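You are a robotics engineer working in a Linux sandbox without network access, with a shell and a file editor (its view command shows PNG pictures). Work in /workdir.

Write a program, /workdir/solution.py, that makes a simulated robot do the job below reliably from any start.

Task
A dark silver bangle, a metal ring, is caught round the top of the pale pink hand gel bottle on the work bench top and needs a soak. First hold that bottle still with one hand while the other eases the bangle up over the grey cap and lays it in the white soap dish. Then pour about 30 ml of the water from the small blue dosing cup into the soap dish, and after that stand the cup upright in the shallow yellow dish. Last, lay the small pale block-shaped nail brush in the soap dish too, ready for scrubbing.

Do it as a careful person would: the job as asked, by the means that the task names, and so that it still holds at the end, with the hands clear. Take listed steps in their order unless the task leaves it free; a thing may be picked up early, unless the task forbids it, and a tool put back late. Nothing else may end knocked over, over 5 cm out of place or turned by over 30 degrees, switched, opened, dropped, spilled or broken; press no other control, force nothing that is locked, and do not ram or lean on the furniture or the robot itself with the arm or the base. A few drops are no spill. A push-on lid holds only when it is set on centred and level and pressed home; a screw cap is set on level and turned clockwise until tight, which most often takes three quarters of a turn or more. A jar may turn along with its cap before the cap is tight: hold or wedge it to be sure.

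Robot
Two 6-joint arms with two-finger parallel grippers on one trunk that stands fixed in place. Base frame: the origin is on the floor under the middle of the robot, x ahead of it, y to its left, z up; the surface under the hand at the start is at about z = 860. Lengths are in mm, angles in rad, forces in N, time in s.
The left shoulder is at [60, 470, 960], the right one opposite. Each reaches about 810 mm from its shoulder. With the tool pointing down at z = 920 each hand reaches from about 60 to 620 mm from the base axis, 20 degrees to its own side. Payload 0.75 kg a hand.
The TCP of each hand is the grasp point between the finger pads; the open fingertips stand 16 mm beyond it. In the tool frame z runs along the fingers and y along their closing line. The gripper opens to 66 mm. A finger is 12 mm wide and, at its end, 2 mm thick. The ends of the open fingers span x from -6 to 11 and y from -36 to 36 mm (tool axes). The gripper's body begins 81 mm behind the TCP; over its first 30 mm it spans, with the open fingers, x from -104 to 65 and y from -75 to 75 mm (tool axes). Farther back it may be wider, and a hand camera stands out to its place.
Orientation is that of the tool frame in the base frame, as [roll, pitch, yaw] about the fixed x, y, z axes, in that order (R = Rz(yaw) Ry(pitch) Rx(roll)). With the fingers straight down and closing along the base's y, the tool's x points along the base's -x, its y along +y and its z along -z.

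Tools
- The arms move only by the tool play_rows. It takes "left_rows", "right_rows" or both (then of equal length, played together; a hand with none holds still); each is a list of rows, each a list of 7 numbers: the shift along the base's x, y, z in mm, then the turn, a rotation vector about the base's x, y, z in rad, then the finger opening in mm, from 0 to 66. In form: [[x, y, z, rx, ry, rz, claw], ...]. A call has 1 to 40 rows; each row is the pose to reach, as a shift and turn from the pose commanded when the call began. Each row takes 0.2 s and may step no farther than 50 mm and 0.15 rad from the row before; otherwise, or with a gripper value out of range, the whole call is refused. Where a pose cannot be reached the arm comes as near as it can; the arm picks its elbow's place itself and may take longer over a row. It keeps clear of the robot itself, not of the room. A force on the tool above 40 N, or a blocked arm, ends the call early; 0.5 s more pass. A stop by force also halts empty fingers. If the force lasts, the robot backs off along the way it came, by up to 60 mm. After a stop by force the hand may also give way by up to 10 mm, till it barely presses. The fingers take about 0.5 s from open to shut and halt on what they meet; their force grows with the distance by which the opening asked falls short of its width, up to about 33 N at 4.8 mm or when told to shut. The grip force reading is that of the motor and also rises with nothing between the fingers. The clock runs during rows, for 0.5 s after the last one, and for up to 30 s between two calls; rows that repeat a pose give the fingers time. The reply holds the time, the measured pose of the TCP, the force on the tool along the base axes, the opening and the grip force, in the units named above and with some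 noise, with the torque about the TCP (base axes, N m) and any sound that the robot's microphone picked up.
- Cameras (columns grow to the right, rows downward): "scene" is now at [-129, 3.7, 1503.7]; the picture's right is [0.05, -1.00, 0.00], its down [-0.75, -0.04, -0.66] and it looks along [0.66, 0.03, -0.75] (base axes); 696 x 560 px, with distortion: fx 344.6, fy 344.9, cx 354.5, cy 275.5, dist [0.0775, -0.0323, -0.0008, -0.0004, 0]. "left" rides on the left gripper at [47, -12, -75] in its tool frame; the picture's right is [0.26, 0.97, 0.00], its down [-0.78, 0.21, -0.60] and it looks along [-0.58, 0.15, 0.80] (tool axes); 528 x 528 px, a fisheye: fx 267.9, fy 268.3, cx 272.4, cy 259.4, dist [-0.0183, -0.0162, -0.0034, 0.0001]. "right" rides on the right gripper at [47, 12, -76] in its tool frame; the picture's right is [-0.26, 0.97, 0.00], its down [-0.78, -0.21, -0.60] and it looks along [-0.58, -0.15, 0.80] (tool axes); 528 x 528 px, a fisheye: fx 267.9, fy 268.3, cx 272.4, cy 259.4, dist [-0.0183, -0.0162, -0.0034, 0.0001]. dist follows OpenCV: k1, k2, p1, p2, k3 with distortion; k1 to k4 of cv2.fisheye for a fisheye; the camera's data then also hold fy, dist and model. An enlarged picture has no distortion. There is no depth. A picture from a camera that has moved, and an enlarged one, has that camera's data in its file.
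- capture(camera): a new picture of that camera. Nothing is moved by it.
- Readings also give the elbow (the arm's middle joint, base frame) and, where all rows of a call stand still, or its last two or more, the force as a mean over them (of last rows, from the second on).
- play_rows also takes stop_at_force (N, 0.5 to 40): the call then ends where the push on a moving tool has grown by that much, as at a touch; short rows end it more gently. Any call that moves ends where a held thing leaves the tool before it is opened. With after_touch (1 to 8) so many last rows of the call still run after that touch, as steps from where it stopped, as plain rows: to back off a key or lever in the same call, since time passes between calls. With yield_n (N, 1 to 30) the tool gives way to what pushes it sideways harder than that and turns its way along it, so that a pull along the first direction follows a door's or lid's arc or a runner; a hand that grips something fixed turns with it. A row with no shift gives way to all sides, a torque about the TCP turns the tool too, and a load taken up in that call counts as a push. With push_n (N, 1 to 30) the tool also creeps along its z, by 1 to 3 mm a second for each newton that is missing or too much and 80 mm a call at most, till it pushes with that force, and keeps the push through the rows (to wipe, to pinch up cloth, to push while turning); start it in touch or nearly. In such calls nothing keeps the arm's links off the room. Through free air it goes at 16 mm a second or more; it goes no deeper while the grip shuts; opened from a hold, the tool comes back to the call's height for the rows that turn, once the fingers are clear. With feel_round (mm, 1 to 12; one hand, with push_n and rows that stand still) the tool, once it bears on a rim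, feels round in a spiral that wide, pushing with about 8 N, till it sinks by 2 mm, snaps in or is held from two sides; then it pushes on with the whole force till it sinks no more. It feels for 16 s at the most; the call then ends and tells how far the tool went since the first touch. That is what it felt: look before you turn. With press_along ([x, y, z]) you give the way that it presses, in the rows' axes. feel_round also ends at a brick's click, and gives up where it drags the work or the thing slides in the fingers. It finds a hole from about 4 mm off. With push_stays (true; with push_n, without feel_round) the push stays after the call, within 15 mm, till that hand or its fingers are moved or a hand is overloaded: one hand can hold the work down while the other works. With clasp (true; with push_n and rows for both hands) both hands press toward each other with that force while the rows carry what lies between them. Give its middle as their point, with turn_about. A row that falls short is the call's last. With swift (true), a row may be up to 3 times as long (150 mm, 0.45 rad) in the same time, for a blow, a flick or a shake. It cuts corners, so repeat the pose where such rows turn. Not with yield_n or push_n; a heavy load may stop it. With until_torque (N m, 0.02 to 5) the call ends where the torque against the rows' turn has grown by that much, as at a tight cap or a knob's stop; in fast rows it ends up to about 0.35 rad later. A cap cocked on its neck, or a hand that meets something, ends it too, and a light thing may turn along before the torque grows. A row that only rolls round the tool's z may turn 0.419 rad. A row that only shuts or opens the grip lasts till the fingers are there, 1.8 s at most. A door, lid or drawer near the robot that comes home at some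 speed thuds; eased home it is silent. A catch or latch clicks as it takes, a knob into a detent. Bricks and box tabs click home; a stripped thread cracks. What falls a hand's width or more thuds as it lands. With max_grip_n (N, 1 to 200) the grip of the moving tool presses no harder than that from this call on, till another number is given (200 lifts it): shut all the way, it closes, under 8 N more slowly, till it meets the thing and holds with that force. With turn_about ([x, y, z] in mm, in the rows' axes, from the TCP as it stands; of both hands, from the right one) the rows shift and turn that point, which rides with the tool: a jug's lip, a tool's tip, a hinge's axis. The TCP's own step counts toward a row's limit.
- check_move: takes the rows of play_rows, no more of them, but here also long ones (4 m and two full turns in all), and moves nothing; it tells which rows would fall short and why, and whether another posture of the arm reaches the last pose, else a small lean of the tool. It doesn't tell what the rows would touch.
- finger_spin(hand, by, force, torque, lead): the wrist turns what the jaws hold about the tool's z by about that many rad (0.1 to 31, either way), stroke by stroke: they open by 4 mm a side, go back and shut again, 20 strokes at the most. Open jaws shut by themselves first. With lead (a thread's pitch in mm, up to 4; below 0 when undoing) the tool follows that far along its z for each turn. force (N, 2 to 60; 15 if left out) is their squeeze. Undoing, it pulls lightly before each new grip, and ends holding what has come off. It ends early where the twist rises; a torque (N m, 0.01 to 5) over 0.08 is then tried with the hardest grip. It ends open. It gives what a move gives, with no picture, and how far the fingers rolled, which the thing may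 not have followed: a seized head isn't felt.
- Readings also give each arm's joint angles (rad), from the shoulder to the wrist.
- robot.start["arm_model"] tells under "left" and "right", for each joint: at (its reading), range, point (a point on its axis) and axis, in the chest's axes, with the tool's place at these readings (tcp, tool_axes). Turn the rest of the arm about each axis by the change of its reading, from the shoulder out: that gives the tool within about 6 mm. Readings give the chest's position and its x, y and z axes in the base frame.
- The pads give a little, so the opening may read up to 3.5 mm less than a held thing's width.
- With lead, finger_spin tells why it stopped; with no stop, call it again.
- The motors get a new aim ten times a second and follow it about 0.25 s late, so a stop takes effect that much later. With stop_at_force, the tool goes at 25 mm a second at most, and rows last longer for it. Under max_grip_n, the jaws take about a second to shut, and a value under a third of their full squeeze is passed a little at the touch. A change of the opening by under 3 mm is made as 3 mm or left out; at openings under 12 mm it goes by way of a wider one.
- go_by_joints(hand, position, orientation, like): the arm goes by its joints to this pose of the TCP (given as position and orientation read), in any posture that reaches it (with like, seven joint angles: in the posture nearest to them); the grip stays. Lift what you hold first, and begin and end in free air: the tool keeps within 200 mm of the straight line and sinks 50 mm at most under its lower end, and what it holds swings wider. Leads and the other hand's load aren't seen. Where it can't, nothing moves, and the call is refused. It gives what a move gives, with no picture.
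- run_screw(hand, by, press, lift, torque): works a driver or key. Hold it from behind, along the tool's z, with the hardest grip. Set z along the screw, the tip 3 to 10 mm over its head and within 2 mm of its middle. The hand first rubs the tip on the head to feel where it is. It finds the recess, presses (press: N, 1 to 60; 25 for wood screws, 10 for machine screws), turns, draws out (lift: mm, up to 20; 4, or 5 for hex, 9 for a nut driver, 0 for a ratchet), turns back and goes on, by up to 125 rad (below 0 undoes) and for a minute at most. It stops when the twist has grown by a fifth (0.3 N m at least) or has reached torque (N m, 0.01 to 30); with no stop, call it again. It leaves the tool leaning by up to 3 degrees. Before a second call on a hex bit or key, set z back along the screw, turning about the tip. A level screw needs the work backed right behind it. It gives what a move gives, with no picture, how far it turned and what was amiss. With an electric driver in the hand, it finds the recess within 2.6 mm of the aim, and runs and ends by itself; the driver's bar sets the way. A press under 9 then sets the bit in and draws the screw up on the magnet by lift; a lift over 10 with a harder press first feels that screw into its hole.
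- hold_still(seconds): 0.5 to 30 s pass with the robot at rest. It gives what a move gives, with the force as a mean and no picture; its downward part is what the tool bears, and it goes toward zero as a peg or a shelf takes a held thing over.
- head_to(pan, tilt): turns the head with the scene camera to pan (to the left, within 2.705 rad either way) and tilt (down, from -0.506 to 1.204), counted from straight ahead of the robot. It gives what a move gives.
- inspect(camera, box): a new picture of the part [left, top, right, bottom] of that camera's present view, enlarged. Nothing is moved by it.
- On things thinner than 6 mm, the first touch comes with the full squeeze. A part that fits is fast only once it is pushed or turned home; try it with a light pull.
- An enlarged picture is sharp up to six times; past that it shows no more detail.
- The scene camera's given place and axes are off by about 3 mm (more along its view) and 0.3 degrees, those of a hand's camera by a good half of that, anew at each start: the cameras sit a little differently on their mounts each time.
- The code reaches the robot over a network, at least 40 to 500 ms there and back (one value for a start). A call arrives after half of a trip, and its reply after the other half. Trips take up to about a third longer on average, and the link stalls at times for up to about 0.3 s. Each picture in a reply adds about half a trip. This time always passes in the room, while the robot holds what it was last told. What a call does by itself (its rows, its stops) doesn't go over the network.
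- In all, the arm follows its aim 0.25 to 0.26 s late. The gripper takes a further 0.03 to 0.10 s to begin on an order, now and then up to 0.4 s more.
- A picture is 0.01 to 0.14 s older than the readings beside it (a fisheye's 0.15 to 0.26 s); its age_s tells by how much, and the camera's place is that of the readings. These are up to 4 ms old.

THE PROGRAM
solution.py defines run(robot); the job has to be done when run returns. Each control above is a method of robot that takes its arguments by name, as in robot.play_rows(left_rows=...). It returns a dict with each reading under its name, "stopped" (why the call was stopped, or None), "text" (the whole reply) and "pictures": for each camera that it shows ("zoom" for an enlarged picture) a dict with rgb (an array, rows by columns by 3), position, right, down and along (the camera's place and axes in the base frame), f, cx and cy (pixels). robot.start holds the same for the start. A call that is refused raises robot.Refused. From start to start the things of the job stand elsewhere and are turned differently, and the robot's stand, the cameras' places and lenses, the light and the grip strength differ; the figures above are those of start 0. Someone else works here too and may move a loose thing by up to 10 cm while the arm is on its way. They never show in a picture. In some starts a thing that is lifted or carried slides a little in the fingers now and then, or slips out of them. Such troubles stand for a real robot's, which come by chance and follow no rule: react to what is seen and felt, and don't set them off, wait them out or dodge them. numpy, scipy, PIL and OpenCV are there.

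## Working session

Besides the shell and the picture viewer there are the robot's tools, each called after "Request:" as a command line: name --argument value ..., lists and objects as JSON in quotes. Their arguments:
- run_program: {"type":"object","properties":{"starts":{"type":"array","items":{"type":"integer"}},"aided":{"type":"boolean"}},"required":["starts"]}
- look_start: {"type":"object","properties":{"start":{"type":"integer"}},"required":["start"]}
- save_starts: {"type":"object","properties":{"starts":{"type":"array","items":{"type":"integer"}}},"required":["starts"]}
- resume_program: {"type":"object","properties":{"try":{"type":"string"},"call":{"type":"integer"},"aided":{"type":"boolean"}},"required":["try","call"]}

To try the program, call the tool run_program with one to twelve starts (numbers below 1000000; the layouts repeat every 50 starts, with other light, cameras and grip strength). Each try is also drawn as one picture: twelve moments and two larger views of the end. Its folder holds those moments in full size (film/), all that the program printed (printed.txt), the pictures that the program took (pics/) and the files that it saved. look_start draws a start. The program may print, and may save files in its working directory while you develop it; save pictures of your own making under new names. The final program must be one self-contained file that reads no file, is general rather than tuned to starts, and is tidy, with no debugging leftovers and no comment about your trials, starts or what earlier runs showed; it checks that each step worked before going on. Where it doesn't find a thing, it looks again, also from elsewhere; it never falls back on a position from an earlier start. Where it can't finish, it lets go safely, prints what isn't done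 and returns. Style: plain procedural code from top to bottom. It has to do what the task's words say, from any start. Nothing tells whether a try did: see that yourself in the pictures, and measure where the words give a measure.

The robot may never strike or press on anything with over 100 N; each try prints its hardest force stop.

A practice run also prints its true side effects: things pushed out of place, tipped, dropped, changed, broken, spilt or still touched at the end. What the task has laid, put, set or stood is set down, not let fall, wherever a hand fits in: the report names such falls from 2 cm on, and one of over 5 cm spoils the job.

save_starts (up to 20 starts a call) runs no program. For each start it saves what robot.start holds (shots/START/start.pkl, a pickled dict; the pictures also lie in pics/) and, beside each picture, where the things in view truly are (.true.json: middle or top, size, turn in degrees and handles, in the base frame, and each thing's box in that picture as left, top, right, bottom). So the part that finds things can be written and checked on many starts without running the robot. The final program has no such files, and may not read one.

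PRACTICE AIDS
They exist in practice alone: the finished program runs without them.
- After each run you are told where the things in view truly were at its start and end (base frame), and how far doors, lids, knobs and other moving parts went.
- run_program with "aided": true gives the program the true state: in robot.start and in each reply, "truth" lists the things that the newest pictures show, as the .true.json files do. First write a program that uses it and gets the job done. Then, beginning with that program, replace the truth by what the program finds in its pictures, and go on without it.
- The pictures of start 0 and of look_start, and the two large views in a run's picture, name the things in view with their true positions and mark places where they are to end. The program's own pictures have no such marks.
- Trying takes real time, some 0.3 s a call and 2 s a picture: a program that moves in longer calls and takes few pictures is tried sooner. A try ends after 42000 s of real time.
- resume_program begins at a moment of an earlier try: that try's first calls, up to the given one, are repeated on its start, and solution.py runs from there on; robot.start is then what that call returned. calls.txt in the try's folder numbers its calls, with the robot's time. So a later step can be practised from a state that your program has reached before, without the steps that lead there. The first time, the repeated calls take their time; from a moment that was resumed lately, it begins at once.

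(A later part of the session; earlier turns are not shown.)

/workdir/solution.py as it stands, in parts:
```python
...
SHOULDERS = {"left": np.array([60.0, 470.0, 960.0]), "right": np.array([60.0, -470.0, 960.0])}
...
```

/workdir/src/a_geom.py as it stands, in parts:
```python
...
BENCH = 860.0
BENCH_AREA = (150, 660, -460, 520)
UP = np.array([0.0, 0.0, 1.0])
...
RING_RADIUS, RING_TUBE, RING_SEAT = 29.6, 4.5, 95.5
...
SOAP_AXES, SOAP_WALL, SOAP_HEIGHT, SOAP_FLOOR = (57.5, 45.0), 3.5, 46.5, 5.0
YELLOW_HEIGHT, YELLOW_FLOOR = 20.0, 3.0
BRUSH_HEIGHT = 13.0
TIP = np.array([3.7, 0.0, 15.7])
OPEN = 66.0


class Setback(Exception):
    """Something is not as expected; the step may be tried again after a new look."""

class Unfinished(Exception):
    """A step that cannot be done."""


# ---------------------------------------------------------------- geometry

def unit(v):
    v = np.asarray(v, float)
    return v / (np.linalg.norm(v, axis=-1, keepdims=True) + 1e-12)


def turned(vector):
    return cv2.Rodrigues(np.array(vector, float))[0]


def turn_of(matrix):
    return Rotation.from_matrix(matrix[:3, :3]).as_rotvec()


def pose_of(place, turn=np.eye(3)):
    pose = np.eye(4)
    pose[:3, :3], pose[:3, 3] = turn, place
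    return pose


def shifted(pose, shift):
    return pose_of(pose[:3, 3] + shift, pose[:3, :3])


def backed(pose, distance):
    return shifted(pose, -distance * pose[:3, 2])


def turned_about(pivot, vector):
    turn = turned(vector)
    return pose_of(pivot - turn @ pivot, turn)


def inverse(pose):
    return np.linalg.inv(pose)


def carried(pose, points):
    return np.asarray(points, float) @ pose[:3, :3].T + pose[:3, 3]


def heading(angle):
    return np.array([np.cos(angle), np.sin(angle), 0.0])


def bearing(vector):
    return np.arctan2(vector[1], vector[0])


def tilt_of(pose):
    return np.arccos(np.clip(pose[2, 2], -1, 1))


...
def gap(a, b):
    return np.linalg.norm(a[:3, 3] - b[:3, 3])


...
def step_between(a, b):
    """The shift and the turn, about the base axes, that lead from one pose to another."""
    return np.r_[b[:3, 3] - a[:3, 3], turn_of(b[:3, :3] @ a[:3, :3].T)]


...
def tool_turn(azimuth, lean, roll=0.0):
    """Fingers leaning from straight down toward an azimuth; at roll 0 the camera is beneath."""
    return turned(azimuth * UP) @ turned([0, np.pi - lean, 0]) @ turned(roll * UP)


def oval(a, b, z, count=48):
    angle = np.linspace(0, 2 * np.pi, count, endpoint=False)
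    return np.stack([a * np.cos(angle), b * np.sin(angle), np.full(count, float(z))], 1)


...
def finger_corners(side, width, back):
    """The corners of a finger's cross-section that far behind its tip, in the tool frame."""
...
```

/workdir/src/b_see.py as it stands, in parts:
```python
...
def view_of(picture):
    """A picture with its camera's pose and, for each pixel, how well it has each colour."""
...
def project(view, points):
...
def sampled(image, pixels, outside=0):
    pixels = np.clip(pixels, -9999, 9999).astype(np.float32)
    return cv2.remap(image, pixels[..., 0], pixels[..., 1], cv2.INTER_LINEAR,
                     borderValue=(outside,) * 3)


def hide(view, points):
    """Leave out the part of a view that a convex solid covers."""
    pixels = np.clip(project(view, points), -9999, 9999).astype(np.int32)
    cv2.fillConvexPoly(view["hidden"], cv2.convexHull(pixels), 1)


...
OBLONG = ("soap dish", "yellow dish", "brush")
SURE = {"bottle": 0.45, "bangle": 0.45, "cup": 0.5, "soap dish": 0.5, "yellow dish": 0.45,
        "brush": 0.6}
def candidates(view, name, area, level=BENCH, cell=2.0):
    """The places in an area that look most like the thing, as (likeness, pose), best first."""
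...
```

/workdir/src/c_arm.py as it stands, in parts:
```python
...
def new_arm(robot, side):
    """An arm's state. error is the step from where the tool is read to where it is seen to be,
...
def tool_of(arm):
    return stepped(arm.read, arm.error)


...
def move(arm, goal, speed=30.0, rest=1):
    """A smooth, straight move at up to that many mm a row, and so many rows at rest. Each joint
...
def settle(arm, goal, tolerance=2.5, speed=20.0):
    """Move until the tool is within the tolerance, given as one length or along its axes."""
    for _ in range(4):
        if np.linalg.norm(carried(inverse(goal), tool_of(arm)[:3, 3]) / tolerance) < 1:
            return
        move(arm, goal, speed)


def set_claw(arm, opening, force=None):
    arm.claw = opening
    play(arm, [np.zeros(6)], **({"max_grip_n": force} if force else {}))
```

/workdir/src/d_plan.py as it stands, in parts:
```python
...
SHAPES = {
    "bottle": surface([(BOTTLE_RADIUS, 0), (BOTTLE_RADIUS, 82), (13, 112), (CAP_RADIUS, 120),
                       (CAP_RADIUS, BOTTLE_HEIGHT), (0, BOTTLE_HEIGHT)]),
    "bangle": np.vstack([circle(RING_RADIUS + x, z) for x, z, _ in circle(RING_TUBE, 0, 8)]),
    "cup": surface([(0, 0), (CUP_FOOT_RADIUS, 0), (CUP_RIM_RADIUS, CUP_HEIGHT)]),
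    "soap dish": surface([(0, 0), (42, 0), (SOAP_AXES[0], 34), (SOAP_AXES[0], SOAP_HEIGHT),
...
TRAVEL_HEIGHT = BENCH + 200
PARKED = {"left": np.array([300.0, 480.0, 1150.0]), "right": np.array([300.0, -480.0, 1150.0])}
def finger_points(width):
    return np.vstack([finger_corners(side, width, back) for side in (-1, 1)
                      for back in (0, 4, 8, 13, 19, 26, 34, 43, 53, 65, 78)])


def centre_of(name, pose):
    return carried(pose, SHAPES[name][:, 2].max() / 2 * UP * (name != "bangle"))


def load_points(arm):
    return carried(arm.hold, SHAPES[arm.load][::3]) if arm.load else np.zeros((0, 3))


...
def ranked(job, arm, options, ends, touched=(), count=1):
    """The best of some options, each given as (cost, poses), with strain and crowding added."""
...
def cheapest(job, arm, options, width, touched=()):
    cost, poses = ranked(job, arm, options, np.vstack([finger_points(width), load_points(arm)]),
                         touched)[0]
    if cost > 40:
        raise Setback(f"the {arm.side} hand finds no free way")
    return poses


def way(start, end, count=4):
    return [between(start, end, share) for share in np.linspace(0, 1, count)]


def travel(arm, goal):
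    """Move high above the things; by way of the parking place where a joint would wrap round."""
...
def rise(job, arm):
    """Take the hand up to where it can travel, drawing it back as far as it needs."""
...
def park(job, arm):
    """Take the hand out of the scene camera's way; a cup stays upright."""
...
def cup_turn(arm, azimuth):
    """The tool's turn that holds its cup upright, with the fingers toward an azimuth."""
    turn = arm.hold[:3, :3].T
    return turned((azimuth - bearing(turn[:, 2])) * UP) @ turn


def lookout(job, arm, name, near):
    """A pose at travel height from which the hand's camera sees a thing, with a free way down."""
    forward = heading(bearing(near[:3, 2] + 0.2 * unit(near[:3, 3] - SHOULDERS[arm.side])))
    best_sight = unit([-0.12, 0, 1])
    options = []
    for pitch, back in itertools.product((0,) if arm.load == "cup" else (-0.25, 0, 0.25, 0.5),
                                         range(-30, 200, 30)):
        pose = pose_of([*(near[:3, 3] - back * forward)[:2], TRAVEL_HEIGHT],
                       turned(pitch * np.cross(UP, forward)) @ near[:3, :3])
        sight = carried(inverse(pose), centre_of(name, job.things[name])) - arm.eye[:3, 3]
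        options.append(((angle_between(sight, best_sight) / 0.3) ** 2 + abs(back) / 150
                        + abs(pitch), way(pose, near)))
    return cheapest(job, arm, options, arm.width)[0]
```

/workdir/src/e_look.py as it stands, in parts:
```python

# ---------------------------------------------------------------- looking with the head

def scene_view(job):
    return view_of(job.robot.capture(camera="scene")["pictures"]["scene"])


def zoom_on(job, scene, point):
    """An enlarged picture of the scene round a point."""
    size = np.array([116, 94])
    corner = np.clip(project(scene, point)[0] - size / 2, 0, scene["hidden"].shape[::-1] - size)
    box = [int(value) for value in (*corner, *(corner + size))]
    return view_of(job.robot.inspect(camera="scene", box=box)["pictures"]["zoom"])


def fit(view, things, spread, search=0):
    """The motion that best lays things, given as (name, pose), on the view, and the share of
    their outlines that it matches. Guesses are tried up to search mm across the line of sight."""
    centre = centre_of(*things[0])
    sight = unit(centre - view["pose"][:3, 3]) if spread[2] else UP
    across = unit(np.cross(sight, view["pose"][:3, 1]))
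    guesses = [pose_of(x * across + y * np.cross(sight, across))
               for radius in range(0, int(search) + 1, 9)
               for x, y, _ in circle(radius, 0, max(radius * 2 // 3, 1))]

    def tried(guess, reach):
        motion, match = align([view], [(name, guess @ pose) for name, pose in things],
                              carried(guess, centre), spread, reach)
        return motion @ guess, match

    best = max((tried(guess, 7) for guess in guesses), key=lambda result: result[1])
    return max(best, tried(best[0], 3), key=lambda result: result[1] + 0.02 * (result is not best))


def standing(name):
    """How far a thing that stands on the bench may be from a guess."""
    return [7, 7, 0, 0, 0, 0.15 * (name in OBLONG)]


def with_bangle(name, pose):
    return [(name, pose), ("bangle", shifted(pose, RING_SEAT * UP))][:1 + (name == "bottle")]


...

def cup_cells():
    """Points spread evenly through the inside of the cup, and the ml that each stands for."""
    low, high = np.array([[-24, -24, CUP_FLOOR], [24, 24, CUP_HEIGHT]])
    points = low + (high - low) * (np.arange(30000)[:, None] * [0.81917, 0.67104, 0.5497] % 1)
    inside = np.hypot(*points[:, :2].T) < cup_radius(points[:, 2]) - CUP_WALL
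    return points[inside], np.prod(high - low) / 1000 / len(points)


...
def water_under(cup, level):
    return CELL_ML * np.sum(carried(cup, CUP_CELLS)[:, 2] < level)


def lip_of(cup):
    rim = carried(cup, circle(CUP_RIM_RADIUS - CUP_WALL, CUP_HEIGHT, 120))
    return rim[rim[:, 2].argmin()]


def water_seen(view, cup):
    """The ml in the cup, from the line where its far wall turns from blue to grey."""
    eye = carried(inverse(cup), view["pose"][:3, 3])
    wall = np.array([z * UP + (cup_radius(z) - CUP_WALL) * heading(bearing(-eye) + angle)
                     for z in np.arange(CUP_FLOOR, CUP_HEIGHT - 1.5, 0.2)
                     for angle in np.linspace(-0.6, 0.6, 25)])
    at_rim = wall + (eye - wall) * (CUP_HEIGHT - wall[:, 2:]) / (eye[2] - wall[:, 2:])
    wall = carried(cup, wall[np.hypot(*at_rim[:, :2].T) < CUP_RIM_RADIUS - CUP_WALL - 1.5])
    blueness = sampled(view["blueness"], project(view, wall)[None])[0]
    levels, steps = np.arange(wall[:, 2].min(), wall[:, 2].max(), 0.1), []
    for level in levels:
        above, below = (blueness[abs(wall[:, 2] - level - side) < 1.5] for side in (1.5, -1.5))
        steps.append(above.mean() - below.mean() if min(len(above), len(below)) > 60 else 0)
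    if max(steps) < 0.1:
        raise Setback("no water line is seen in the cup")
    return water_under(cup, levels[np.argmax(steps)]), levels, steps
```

View /workdir/view/a.png

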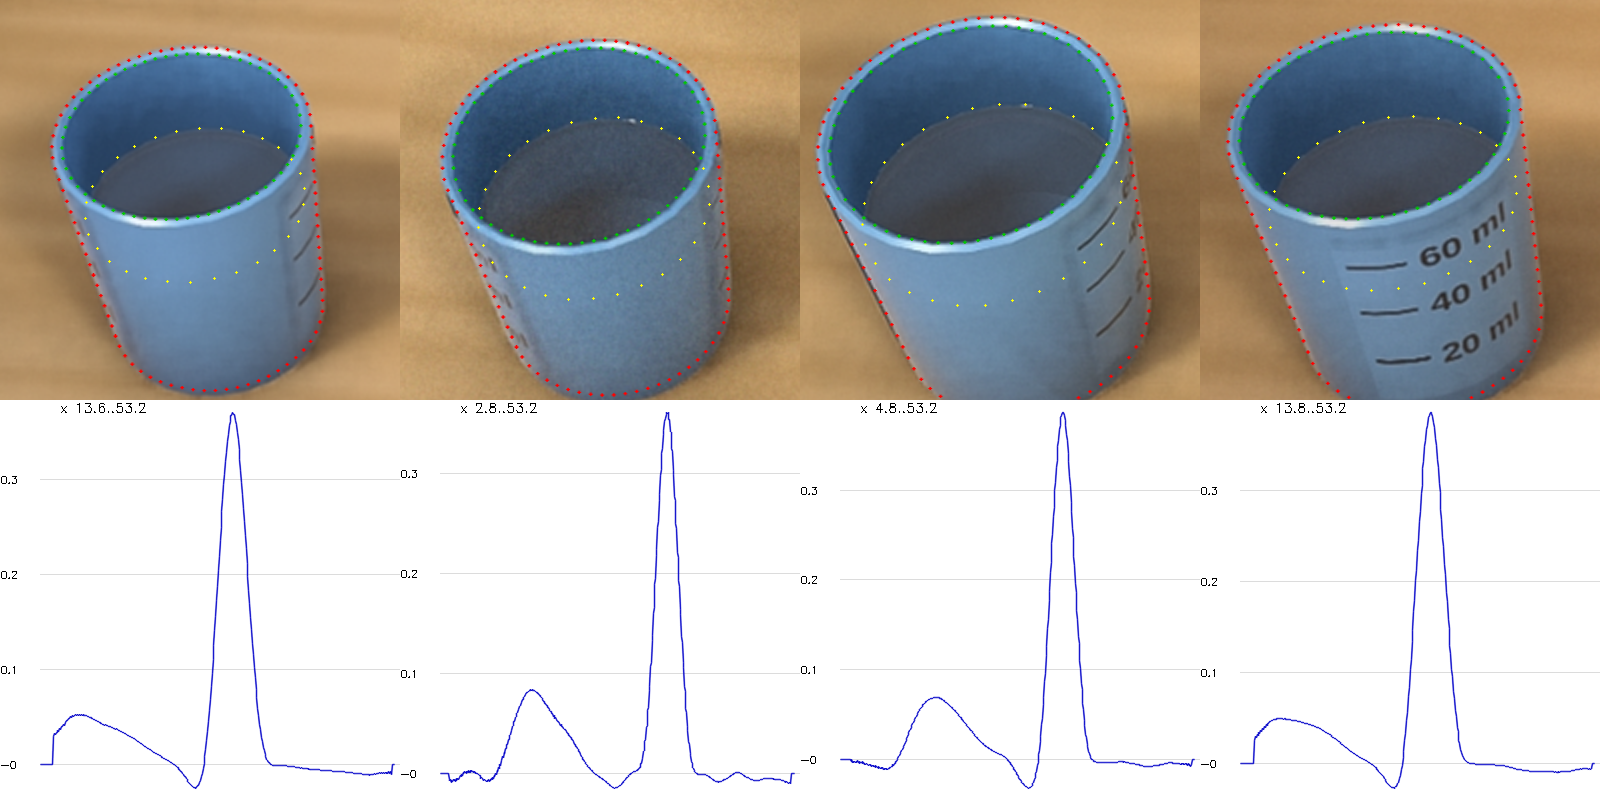

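```bash
cd /workdir && python - <<'E'
s=open('src/e_look.py').read()
head,rest=s.split("def with_bangle",1)
water="def cup_cells"+rest.split("def cup_cells",1)[1]
water=water.replace("levels[np.argmax(steps)]), levels, steps","levels[np.argmax(steps)])")
head=head.replace("looking with the head","taking pictures")
pictures,fit=head.split("def fit(")
new=pictures+'''def hand_view(arm):
    """A picture from the hand, without the part that the hand itself covers."""
    view = view_of(arm.robot.capture(camera=arm.side)["pictures"][arm.side])
    arm.read = view["pose"] @ inverse(arm.mount)
    view["pose"] = tool_of(arm) @ arm.eye
    for side, back in itertools.product((-1, 1), range(0, 80, 20)):
        hide(view, carried(tool_of(arm), [*finger_corners(side, arm.width, back),
                                          *finger_corners(side, arm.width, back + 20)]))
    view["hidden"] = cv2.dilate(view["hidden"], np.ones((5, 5), np.uint8))
    rows, columns = np.indices(view["hidden"].shape)
    view["hidden"][(np.hypot(rows - 264, columns - 264) > 258) | (rows > 440)] = 1
    return view


def fit('''+fit+'''# ---------------------------------------------------------------- surveying the bench

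def seen_from_head(job, scene, name):
    """The pose of a thing that stands on the bench, or None."""
    if name in job.things and name != "bangle":
        motion, match = fit(scene, [(name, job.things[name])], standing(name))
        if match > 0.6 and gap(motion @ job.things[name], job.things[name]) < 2.5:
            return job.things[name]
    for guess in likely_places(scene, name):
        zoom = zoom_on(job, scene, centre_of(name, guess))
        motion, match = fit(zoom, [(name, guess)], standing(name), 18)
        if match > SURE[name]:
            return motion @ guess
    return None


def likely_places(view, name):
    level = BENCH + RING_TUBE * (name == "bangle")
    return [pose for likeness, pose in candidates(view, name, BENCH_AREA, level) if likeness > 0.2]


def seen_from_above(job, name):
    """The same, from a free hand at several places over the bench."""
    for arm in (job.left, job.right):
        if arm.load or arm is job.holder:
            continue
        for x, y in ((0.7, 0.55), (0.9, 0.05), (1.4, 0.3)):
            place = PARKED[arm.side] * [x, y, 1] - 40 * UP
            travel(arm, pose_of(place, tool_turn(bearing(place - SHOULDERS[arm.side]), 0.2)))
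            view = hand_view(arm)
            for guess in likely_places(view, name):
                motion, match = fit(view, [(name, guess)], standing(name), 18)
                if match > SURE[name] + 0.1:
                    park(job, arm)
                    return motion @ guess
        park(job, arm)
    return None


def seen_on_bottle(job, scene):
    seat = shifted(job.things["bottle"], RING_SEAT * UP)
    motion, match = fit(zoom_on(job, scene, seat[:3, 3]), [("bangle", seat)], [1, 1, 1, 0.1, 0.1, 0])
    if match < SURE["bangle"]:
        return None
    return seat if tilt_of(motion) < 0.08 else motion @ seat


def seen_in_soap_dish(job, scene, name):
    dish = job.things["soap dish"]
    zoom = zoom_on(job, scene, centre_of("soap dish", dish))
    hide(zoom, carried(dish, oval(*np.subtract(SOAP_AXES, SOAP_WALL), SOAP_HEIGHT)))
    zoom["hidden"] = 1 - zoom["hidden"]
    guess = shifted(dish, IN_DISH[name] * UP)
    if name == "brush":
        guess[:3, :3] = turned(bearing(job.things[name][:, 0]) * UP)
    motion, match = fit(zoom, [(name, guess)], [6, 6, 3, 0.15, 0.15, 0.2], 18)
    return motion @ guess if match > SURE[name] else None


def find(job, scene, name):
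    """Look for a thing wherever the job so far may have brought it."""
    pose = None
    if name == "bangle" and "bottle" in job.things and name not in job.laid:
        pose = seen_on_bottle(job, scene)
    if pose is None and name in job.lifted and name in IN_DISH:
        pose = seen_in_soap_dish(job, scene, name)
    return seen_from_head(job, scene, name) if pose is None else pose


def survey(job, *needed):
    """Find the things anew, with the hands out of the way; search on for those needed."""
    for arm in (job.left, job.right):
        if arm is not job.holder:
            park(job, arm)
    scene = scene_view(job)
    for name in ("bottle", "soap dish", "bangle", "cup", "yellow dish", "brush"):
        if name in (job.left.load, job.right.load) or name in job.laid and name not in needed:
            continue
        pose = job.things[name] if name == "bottle" and job.holder else find(job, scene, name)
        if pose is None and name in needed:
            pose = seen_from_above(job, name)
            if pose is None:
                raise Setback(f"the {name} is not found")
        if pose is not None:
            job.things[name] = pose
    if not job.holder:
        job.clutter = clutter_in(job, scene)
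    return scene


def clutter_in(job, scene):
    """Points that fill all the room which unknown things on the bench may take up."""
    for name, pose in job.things.items():
        hide(scene, carried(pose, SHAPES[name]))
    known = cv2.dilate(scene["hidden"], np.ones((9, 9), np.uint8))
    grid = np.moveaxis(np.mgrid[100:780:6, -480:500:6, BENCH:BENCH + 1][..., 0], 0, -1)

    def seen_at(image, z):
        pixels = project(scene, grid.reshape(-1, 3) + z * UP)
        return sampled(image, pixels.reshape(len(grid), -1, 2))

    bare = seen_at(scene["bare"], 0)
    taken = np.uint8((bare < 0.4) & (np.cumsum(bare > 0.9, 0) > 5) & (seen_at(known, 0) == 0))
    taken = cv2.morphologyEx(taken, cv2.MORPH_OPEN, np.ones((2, 2), np.uint8)) > 0
    points = [np.zeros((1, 3))]
    for z in range(0, 160, 12):
        taken &= seen_at(scene["bare"], z) < 0.6
        points.append(grid[taken] + z * UP)
    return cKDTree(np.vstack(points))


def lies_in(job, name, dish, radius):
    place = centre_of(name, job.things[name]) - job.things[dish][:3, 3]
    return np.hypot(*place[:2]) < radius and place[2] < SOAP_HEIGHT


def on_bottle(job):
    return "bangle" in job.things and gap(
        job.things["bangle"], shifted(job.things["bottle"], RING_SEAT * UP)) < 30


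# ---------------------------------------------------------------- steering a hand by sight

def check_load(arm, view):
    """Measure how the load lies in the fingers, and leave it out of the view."""
    motion, match = fit({**view, "pose": arm.eye}, [(arm.load, arm.hold)],
                        [4, 1.5, 4, 0.15, 0.25, 0.08], 9)
    if match > SURE[arm.load]:
        arm.hold = motion @ arm.hold
    points = carried(tool_of(arm) @ arm.hold, SHAPES[arm.load])
    if arm.load == "bangle":
        sections = points.reshape(8, -1, 3)
        for k in range(sections.shape[1]):
            hide(view, sections[:, [k - 1, k]].reshape(-1, 3))
    else:
        hide(view, points)


def look(job, arm, name):
    """Correct where the hand is taken to be by where its camera sees a thing."""
    view, things = hand_view(arm), [(name, job.things[name])]
    if arm.load:
        check_load(arm, view)
    if name in ("bottle", "bangle") and on_bottle(job):
        things += [(other, job.things[other]) for other in ("bottle", "bangle") if other != name]
    centre = centre_of(*things[0])
    effect = np.eye(6)
    effect[:3, 3:] = np.cross(centre - tool_of(arm)[:3, 3], np.eye(3))
    expected = effect @ arm.doubt @ effect.T
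    search = min(3 * np.sqrt(np.trace(expected[:3, :3]) / 3) + 3, 36)
    motion, match = fit(view, things, [10, 10, 10, 0.05, 0.05, 0.08 * (name in OBLONG)], search)
    if match < SURE[name]:
        raise Setback(f"the {arm.side} hand does not see the {name} where it was")
    miss = np.r_[centre - carried(motion, centre), -turn_of(motion)]
    sight = centre - view["pose"][:3, 3]
    noise = np.diag([0.3, 0.3, 0.3, 0.02, 0.02, 0.03 if name in OBLONG else 9]) ** 2
    noise[:3, :3] += np.outer(sight, sight) * 0.008 ** 2
    weight = np.linalg.inv(expected + noise)
    if miss @ weight @ miss > 36:
        raise Setback(f"the {name} has been moved")
    gain = arm.doubt @ effect.T @ weight
    arm.error = arm.error + gain @ miss
    arm.doubt = arm.doubt - gain @ effect @ arm.doubt + 0.01 * READING_DOUBT


# ---------------------------------------------------------------- water

'''+water
open('src/e_look.py','w').write(new)
s=open('src/a_geom.py').read()
s=s.replace('BRUSH_HEIGHT = 13.0\n','BRUSH_HEIGHT = 13.0\nIN_DISH = {"bangle": 12.0, "brush": 16.0}\nDOSE = 30.0\n')
s=s.replace('''class Unfinished(Exception):
    """A step that cannot be done."""


''','')
open('src/a_geom.py','w').write(s)
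s=open('src/d_plan.py').read()
s=s.replace("best_sight = unit([-0.12, 0, 1])",'best_sight = [0.14 if arm.load == "cup" else -0.12, 0, 1]')
open('src/d_plan.py','w').write(s)
E
cat > src/f_task.py <<'E'


# ---------------------------------------------------------------- taking and putting

def degrees(*values):
    return np.radians(np.arange(*values))


def approach(job, arm, name, near):
    """Bring the hand to a pose near a thing, looking at the thing on the way and there."""
    rise(job, arm)
    travel(arm, lookout(job, arm, name, near))
    look(job, arm, name)
    move(arm, near, 20 if arm.load == "cup" else 30, 2)
    look(job, arm, name)


def reach(job, arm, name, near, goal, tolerance):
    approach(job, arm, name, near)
    settle(arm, near, np.add(tolerance, (1, 1, 6)))
    move(arm, goal, 15)
    settle(arm, goal, tolerance)


def grip(arm, name, force, widths):
    set_claw(arm, 0, force)
    if not widths[0] < arm.width < widths[1]:
        raise Setback(f"the {arm.side} hand has not got hold of the {name}")


def take(job, arm, name, force, widths):
    grip(arm, name, force, widths)
    arm.load, arm.hold = name, inverse(tool_of(arm)) @ job.things.pop(name)
    job.lifted.add(name)


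def release(job, arm, opening, back):
    if arm.load:
        job.things[arm.load], arm.load = tool_of(arm) @ arm.hold, None
    set_claw(arm, min(opening, OPEN))
    move(arm, backed(tool_of(arm), back), 20, 0)


def dish_height(points, margin):
    """The height of the soap dish under points in its frame, its wall thickened by a margin."""
    outward = np.hypot(points[..., 0] / 54, points[..., 1] / 41.5) + margin / 48
    return np.interp(outward, [0.74, 0.86, 1, 1.08 + margin / 24, 1.1 + margin / 24],
                     [SOAP_FLOOR, 17, SOAP_HEIGHT, SOAP_HEIGHT, 0])


def laying(job, arm, opening):
    """The way down into the soap dish that leaves the load the least to drop."""
    dish, centre = job.things["soap dish"], centre_of(arm.load, arm.hold)
    load, fingers = load_points(arm) - centre, finger_points(opening) - centre
    floor = IN_DISH["bangle"] + RING_TUBE if arm.load == "brush" else SOAP_FLOOR
    shifts = np.array([[x, y, 0] for x in range(-12, 13, 4) for y in (-4, 0, 4)], float)
    outward = bearing(dish[:3, 3] - SHOULDERS[arm.side])
    options = []
    for azimuth, lean, roll in itertools.product(outward + degrees(-60, 61, 15), degrees(0, 50, 8),
                                                 degrees(-180, 180, 30)):
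        turn = tool_turn(azimuth, lean, roll)
        if abs((turn @ arm.hold[:3, :3])[2, 2]) < 0.55:
            continue
        under, beside = (shifts[:, None] + points @ turn.T @ dish[:3, :3]
                         for points in (load, fingers))
        heights = np.maximum((np.maximum(dish_height(under, 0), floor) - under[..., 2]).max(1),
                             (dish_height(beside, 3) + 1 - beside[..., 2]).max(1))
        best = np.argmin(heights + 0.15 * np.linalg.norm(shifts, axis=1))
        goal = pose_of(carried(dish, shifts[best] + heights[best] * UP) - turn @ centre, turn)
        near = shifted(goal, (SOAP_HEIGHT + 10 - heights[best] - under[best, :, 2].min()) * UP)
        change = np.linalg.norm(step_between(tool_of(arm), goal)[3:])
        options.append((((heights[best] - floor) / 9) ** 2 + change, way(near, goal)))
    return cheapest(job, arm, options, opening, ("soap dish", "bangle"))


def lay_in_soap_dish(job, arm):
    name, opening = arm.load, arm.width + 9
    rise(job, arm)
    approach(job, arm, "soap dish", laying(job, arm, opening)[0])
    near, *_, goal = laying(job, arm, opening)
    if np.linalg.norm(step_between(tool_of(arm), near) / [9, 9, 9, 0.1, 0.1, 0.1]) > 1.5:
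        move(arm, near, 20)
        look(job, arm, "soap dish")
    move(arm, goal, 12)
    settle(arm, goal, 3)
    release(job, arm, opening, 50)
    return name


# ---------------------------------------------------------------- the bangle

def hold_bottle(job):
    arm, options = job.right, []
    for azimuth, lean in itertools.product(degrees(10, 121, 10), degrees(56, 73, 4)):
        grasp = pose_of(job.things["bottle"][:3, 3] + 55 * UP, tool_turn(azimuth, lean))
        options.append((((azimuth - 1.2) / 0.5) ** 2, way(backed(grasp, 50), grasp)))
    near, *_, grasp = cheapest(job, arm, options, OPEN, ("bottle", "bangle"))
    arm.claw = OPEN
    reach(job, arm, "bottle", near, grasp, (5, 2, 5))
    grip(arm, "bottle", 15, (50, 63))
    job.holder = arm


def let_go_of_bottle(job):
    if job.holder:
        arm, job.holder = job.holder, None
        release(job, arm, OPEN, 55)


def pinch_at(ring, azimuth, lean, roll):
    """The pose in which the fingertips enclose the bangle's near side."""
    frame = turned(np.cross(UP, ring[:3, 2]) * np.sign(ring[2, 2]))
    pose = pose_of(ring[:3, 3] - RING_RADIUS * frame @ heading(azimuth),
                   frame @ tool_turn(azimuth, lean, roll))
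    return pose @ pose_of([0, 0, 5.3] - TIP)


def ease_off_bottle(job):
    arm, ring, options = job.left, job.things["bangle"], []
    outward = bearing(ring[:3, 3] - SHOULDERS[arm.side])
    for offset, lean, roll, steeper in itertools.product(degrees(-40, 41, 10), degrees(54, 79, 4),
                                                         (np.pi / 2, -np.pi / 2), (0, 0.08)):
        pinch = pinch_at(ring, outward + offset, lean, roll)
        forward = heading(outward + offset)
        top = shifted(turned_about(ring[:3, 3], steeper * np.cross(forward, UP)) @ pinch,
                      56 * UP - 1.5 * forward)
        options.append((((lean - 0.94) / 0.15) ** 2 + offset ** 2 + (roll < 0) + 10 * steeper,
                        [backed(pinch, 35), pinch, top]))
    near, pinch, top = cheapest(job, arm, options, 24, ("bottle", "bangle"))
    arm.claw = 24
    approach(job, arm, "bangle", near)
    move(arm, backed(pinch, 8), 12)
    look(job, arm, "bangle")
    move(arm, pinch, 8)
    settle(arm, pinch, (3, 3, 1.5))
    take(job, arm, "bangle", 25, (4, 12))
    move(arm, top, 8)
    check_load(arm, hand_view(arm))


def pick_up_bangle(job):
    """Take the bangle where it lies flat, with one finger inside it."""
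    ring, choices = job.things["bangle"], []
    for arm in (job.left, job.right):
        options = []
        for azimuth, lean, roll in itertools.product(degrees(0, 360, 20), degrees(0, 21, 10),
                                                     (np.pi / 2, -np.pi / 2)):
            pinch = shifted(pinch_at(ring, azimuth, lean, roll), 2.5 * UP)
            options.append((lean, way(shifted(pinch, 35 * UP), pinch)))
        choices.append((arm, options))
    arm, (near, *_, pinch) = handier(job, choices, 26, "bangle")
    arm.claw = 26
    reach(job, arm, "bangle", near, pinch, (4, 3, 1.5))
    take(job, arm, "bangle", 25, (4, 12))


def handier(job, choices, opening, name):
    """Of the two hands' options, the one that suits both a thing and the soap dish best."""
    plans = []
    for arm, options in choices:
        far = np.linalg.norm(job.things["soap dish"][:3, 3] - SHOULDERS[arm.side])
        cost, poses = ranked(job, arm, options, finger_points(opening), (name,))[0]
        plans.append((cost + max(far - 610, 0) / 20, arm, poses))
    cost, arm, poses = min(plans, key=lambda plan: plan[0])
    if cost > 40:
        raise Setback(f"neither hand finds a free way to the {name}")
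    return arm, poses


def carrier(job):
    return job.left if job.left.load else job.right if job.right.load else None


def soak_bangle(job):
    survey(job, "bottle", "soap dish", "bangle")
    if not carrier(job) and not lies_in(job, "bangle", "soap dish", 30):
        if on_bottle(job):
            if not job.holder:
                hold_bottle(job)
            ease_off_bottle(job)
        else:
            let_go_of_bottle(job)
            survey(job, "bangle")
            pick_up_bangle(job)
    if carrier(job):
        lay_in_soap_dish(job, carrier(job))
    let_go_of_bottle(job)
    survey(job, "soap dish", "bangle")
    if not lies_in(job, "bangle", "soap dish", 30):
        raise Setback("the bangle does not lie in the soap dish")
    job.laid.add("bangle")


# ---------------------------------------------------------------- the cup

def take_cup(job):
    arm, cup, options = job.left, job.things["cup"], []
    outward = bearing(cup[:3, 3] - SHOULDERS[arm.side])
    for offset, lean in itertools.product(degrees(-70, 71, 10), degrees(45, 56, 5)):
        grasp = pose_of(cup[:3, 3] + 38 * UP, tool_turn(outward + offset, lean))
        options.append((offset ** 2 + ((lean - 0.9) / 0.1) ** 2, way(backed(grasp, 55), grasp)))
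    near, *_, grasp = cheapest(job, arm, options, OPEN, ("cup",))
    arm.claw = OPEN
    reach(job, arm, "cup", near, grasp, (4, 3, 4))
    take(job, arm, "cup", 12, (40, 55))
    move(arm, shifted(tool_of(arm), 30 * UP), 10)
    check_load(arm, hand_view(arm))


def rolled(pose, angle):
    return pose @ pose_of(np.zeros(3), turned(angle * UP))


def roll_that_leaves(arm, tool, sense, water):
    """How far the tool must roll for the cup to keep so many ml."""
    rolls = sense * np.linspace(2.6, 0, 53)
    cups = [rolled(tool, roll) @ arm.hold for roll in rolls]
    kept = np.maximum.accumulate([water_under(cup, lip_of(cup)[2]) for cup in cups])
    return np.interp(water, kept, rolls)


def pouring(job, arm, keep):
    """The poses from the upright cup over the soap dish to the one that keeps so many ml."""
    dish, options = job.things["soap dish"], []
    outward = bearing(dish[:3, 3] - SHOULDERS[arm.side])
    upright = pose_of(np.zeros(3), cup_turn(arm, 0))
    ends = np.vstack([finger_points(arm.width), load_points(arm)])
    for sense in (-1, 1):
        first, last = (roll_that_leaves(arm, upright, sense, ml) for ml in (job.water, keep))
        tools = [rolled(upright, roll) for roll in np.linspace(0, last, 6)]
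        cup = rolled(upright, (first + last) / 2) @ arm.hold
        landing = (lip_of(cup) + 8 * cup[:3, 2]) * [1, 1, 0]
        height = SOAP_HEIGHT + 12 - min(carried(tool, ends)[:, 2].min() for tool in tools)
        for offset in degrees(-70, 71, 10):
            turn = turned((outward + offset) * UP)
            frame = pose_of(dish[:3, 3] + height * UP - turn @ landing, turn)
            options.append((offset ** 2, [frame @ tool for tool in tools]))
    return cheapest(job, arm, options, arm.width, ("soap dish",))


def pour(job, arm, keep):
    approach(job, arm, "soap dish", pouring(job, arm, keep)[0])
    upright, onward, *_ = pouring(job, arm, keep)
    settle(arm, upright, 4)
    tool = tool_of(arm)
    sense = np.sign(turn_of(inverse(upright) @ onward)[2])
    first, last = (roll_that_leaves(arm, tool, sense, ml) for ml in (job.water + 8, keep))
    job.measured = False
    move(arm, rolled(tool, first), 30, 0)
    move(arm, rolled(tool, last), 12, 10)
    move(arm, tool, 35, 0)


def measure_held_water(job, arm):
    """Show the cup to the scene camera, tipped a little toward it."""
    rise(job, arm)
    upright = pose_of([290, 150, TRAVEL_HEIGHT], cup_turn(arm, -1.5))
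    travel(arm, turned_about(upright[:3, 3], [-0.1, -0.35, 0]) @ upright)
    cup = tool_of(arm) @ arm.hold
    zoom = zoom_on(job, scene_view(job), centre_of("cup", cup))
    motion, match = fit(zoom, [("cup", cup)], [10, 10, 6, 0.06, 0.06, 0.06], 27)
    if match < SURE["cup"]:
        raise Setback("the cup is not seen in the hand")
    job.water, job.measured = water_seen(zoom, motion @ cup), True
    move(arm, upright, 25, 0)


def pour_water(job):
    arm = job.left
    if not arm.load:
        scene = survey(job, "cup", "soap dish")
        cup = job.things["cup"]
        zoom = zoom_on(job, scene, centre_of("cup", cup))
        if job.filled is None:
            job.filled = job.water = water_seen(zoom, fit(zoom, [("cup", cup)], standing("cup"))[0] @ cup)
        take_cup(job)
    for _ in range(4):
        if not job.measured:
            measure_held_water(job, arm)
        missing = DOSE - (job.filled - job.water)
        if missing < 2.5:
            return
        pour(job, arm, job.water - missing + 1.5 * (missing > 12))
    raise Setback("too little water has come out of the cup")


def stand_cup(job):
    arm = job.left
    if not arm.load:
        survey(job, "cup", "yellow dish")
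        if lies_in(job, "cup", "yellow dish", 22):
            return
        take_cup(job)
    dish, options = job.things["yellow dish"], []
    outward = bearing(dish[:3, 3] - SHOULDERS[arm.side])

    def standing_at(azimuth):
        turn = cup_turn(arm, azimuth)
        return pose_of(dish[:3, 3] + YELLOW_FLOOR * UP - turn @ arm.hold[:3, 3], turn)

    for offset in degrees(-80, 81, 10):
        goal = standing_at(outward + offset)
        options.append((offset ** 2, [shifted(goal, 35 * UP), goal, backed(goal, 55)]))
    near = cheapest(job, arm, options, OPEN, ("yellow dish",))[0]
    approach(job, arm, "yellow dish", near)
    goal = standing_at(bearing(near[:3, 2]))
    move(arm, goal, 10)
    settle(arm, goal, 3)
    release(job, arm, OPEN, 55)
    survey(job, "cup", "yellow dish")
    if not lies_in(job, "cup", "yellow dish", 22):
        raise Setback("the cup does not stand in the yellow dish")


# ---------------------------------------------------------------- the brush

def take_brush(job):
    brush, options = job.things["brush"], []
    for flip, lean, sideways in itertools.product((0, np.pi), degrees(-40, 41, 10),
                                                  degrees(-12, 13, 6)):
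        azimuth = bearing(brush[:, 0]) + flip
        turn = turned(sideways * heading(azimuth)) @ tool_turn(azimuth, lean)
        grasp = pose_of(brush[:3, 3] - turn @ TIP, turn)
        grasp = shifted(grasp, (BENCH + 2.5 - carried(grasp, finger_points(32))[:, 2].min()) * UP)
        options.append(((sideways / 0.12) ** 2 + (lean / 0.45) ** 2, way(backed(grasp, 35), grasp)))
    arm, (near, *_, grasp) = handier(job, [(job.left, options), (job.right, options)], 44, "brush")
    arm.claw = 44
    reach(job, arm, "brush", near, grasp, (5, 3, 1.5))
    take(job, arm, "brush", 15, (16, 30))
    move(arm, backed(tool_of(arm), 30), 15)
    check_load(arm, hand_view(arm))


def lay_brush(job):
    survey(job, "soap dish", "brush")
    if not carrier(job) and not lies_in(job, "brush", "soap dish", 35):
        take_brush(job)
    if carrier(job):
        lay_in_soap_dish(job, carrier(job))
        survey(job, "soap dish", "brush")
    if not lies_in(job, "brush", "soap dish", 35):
        raise Setback("the brush does not lie in the soap dish")


# ---------------------------------------------------------------- the job

STEPS = [("laying the bangle in the soap dish", soak_bangle),
         ("pouring the water", pour_water),
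         ("standing the cup in the yellow dish", stand_cup),
         ("laying the brush in the soap dish", lay_brush)]


def step_back(job):
    """Draw empty hands out from among the things, and look at the bench again."""
    for arm in (job.left, job.right):
        if not arm.load and arm is not job.holder and tool_of(arm)[2, 3] < BENCH + 150:
            release(job, arm, max(arm.claw, arm.width + 12), 45)
    survey(job)


def managed(job, step):
    for attempt in range(5):
        try:
            if attempt:
                step_back(job)
            step(job)
            return True
        except (Setback, job.robot.Refused) as trouble:
            print(f"Setback: {trouble}")
    return False


def give_up(job):
    """Set a load down on a free part of the bench, and take the hands away."""
    arm = carrier(job)
    if arm:
        rise(job, arm)
        options = []
        for x, y in itertools.product(range(260, 500, 40), range(-300, 301, 40)):
            outward = bearing([x, y, 0] - SHOULDERS[arm.side])
            turn = turned((outward - bearing(tool_of(arm)[:3, 2])) * UP) @ tool_of(arm)[:3, :3]
            goal = pose_of([x, y, BENCH + 2 - (load_points(arm) @ turn.T)[:, 2].min()], turn)
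            options.append((gap(goal, tool_of(arm)) / 200,
                            way(pose_of([x, y, TRAVEL_HEIGHT], turn), goal)))
        above, *_, goal = cheapest(job, arm, options, OPEN)
        travel(arm, above)
        move(arm, goal, 12)
        release(job, arm, arm.width + 16, 55)
    let_go_of_bottle(job)
    for arm in (job.left, job.right):
        park(job, arm)


def run(robot):
    job = SimpleNamespace(robot=robot, left=new_arm(robot, "left"), right=new_arm(robot, "right"),
                          things={}, clutter=cKDTree(np.zeros((1, 3))), holder=None, lifted=set(),
                          laid=set(), filled=None, water=None, measured=True)
    robot.head_to(pan=0.05, tilt=0.85)
    for number, (_, step) in enumerate(STEPS):
        if not managed(job, step):
            managed(job, give_up)
            print("Not done:", "; ".join(what for what, _ in STEPS[number:]))
            return
    print(f"Done, with {job.filled - job.water:.0f} ml poured.")
E
wc -l src/*.py; python -c "
import sys; sys.path.insert(0,'dev')
from lib import *"
```

```text
  141 src/a_geom.py
  278 src/b_see.py
  111 src/c_arm.py
  164 src/d_plan.py
  257 src/e_look.py
  404 src/f_task.py
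 1355 total
```

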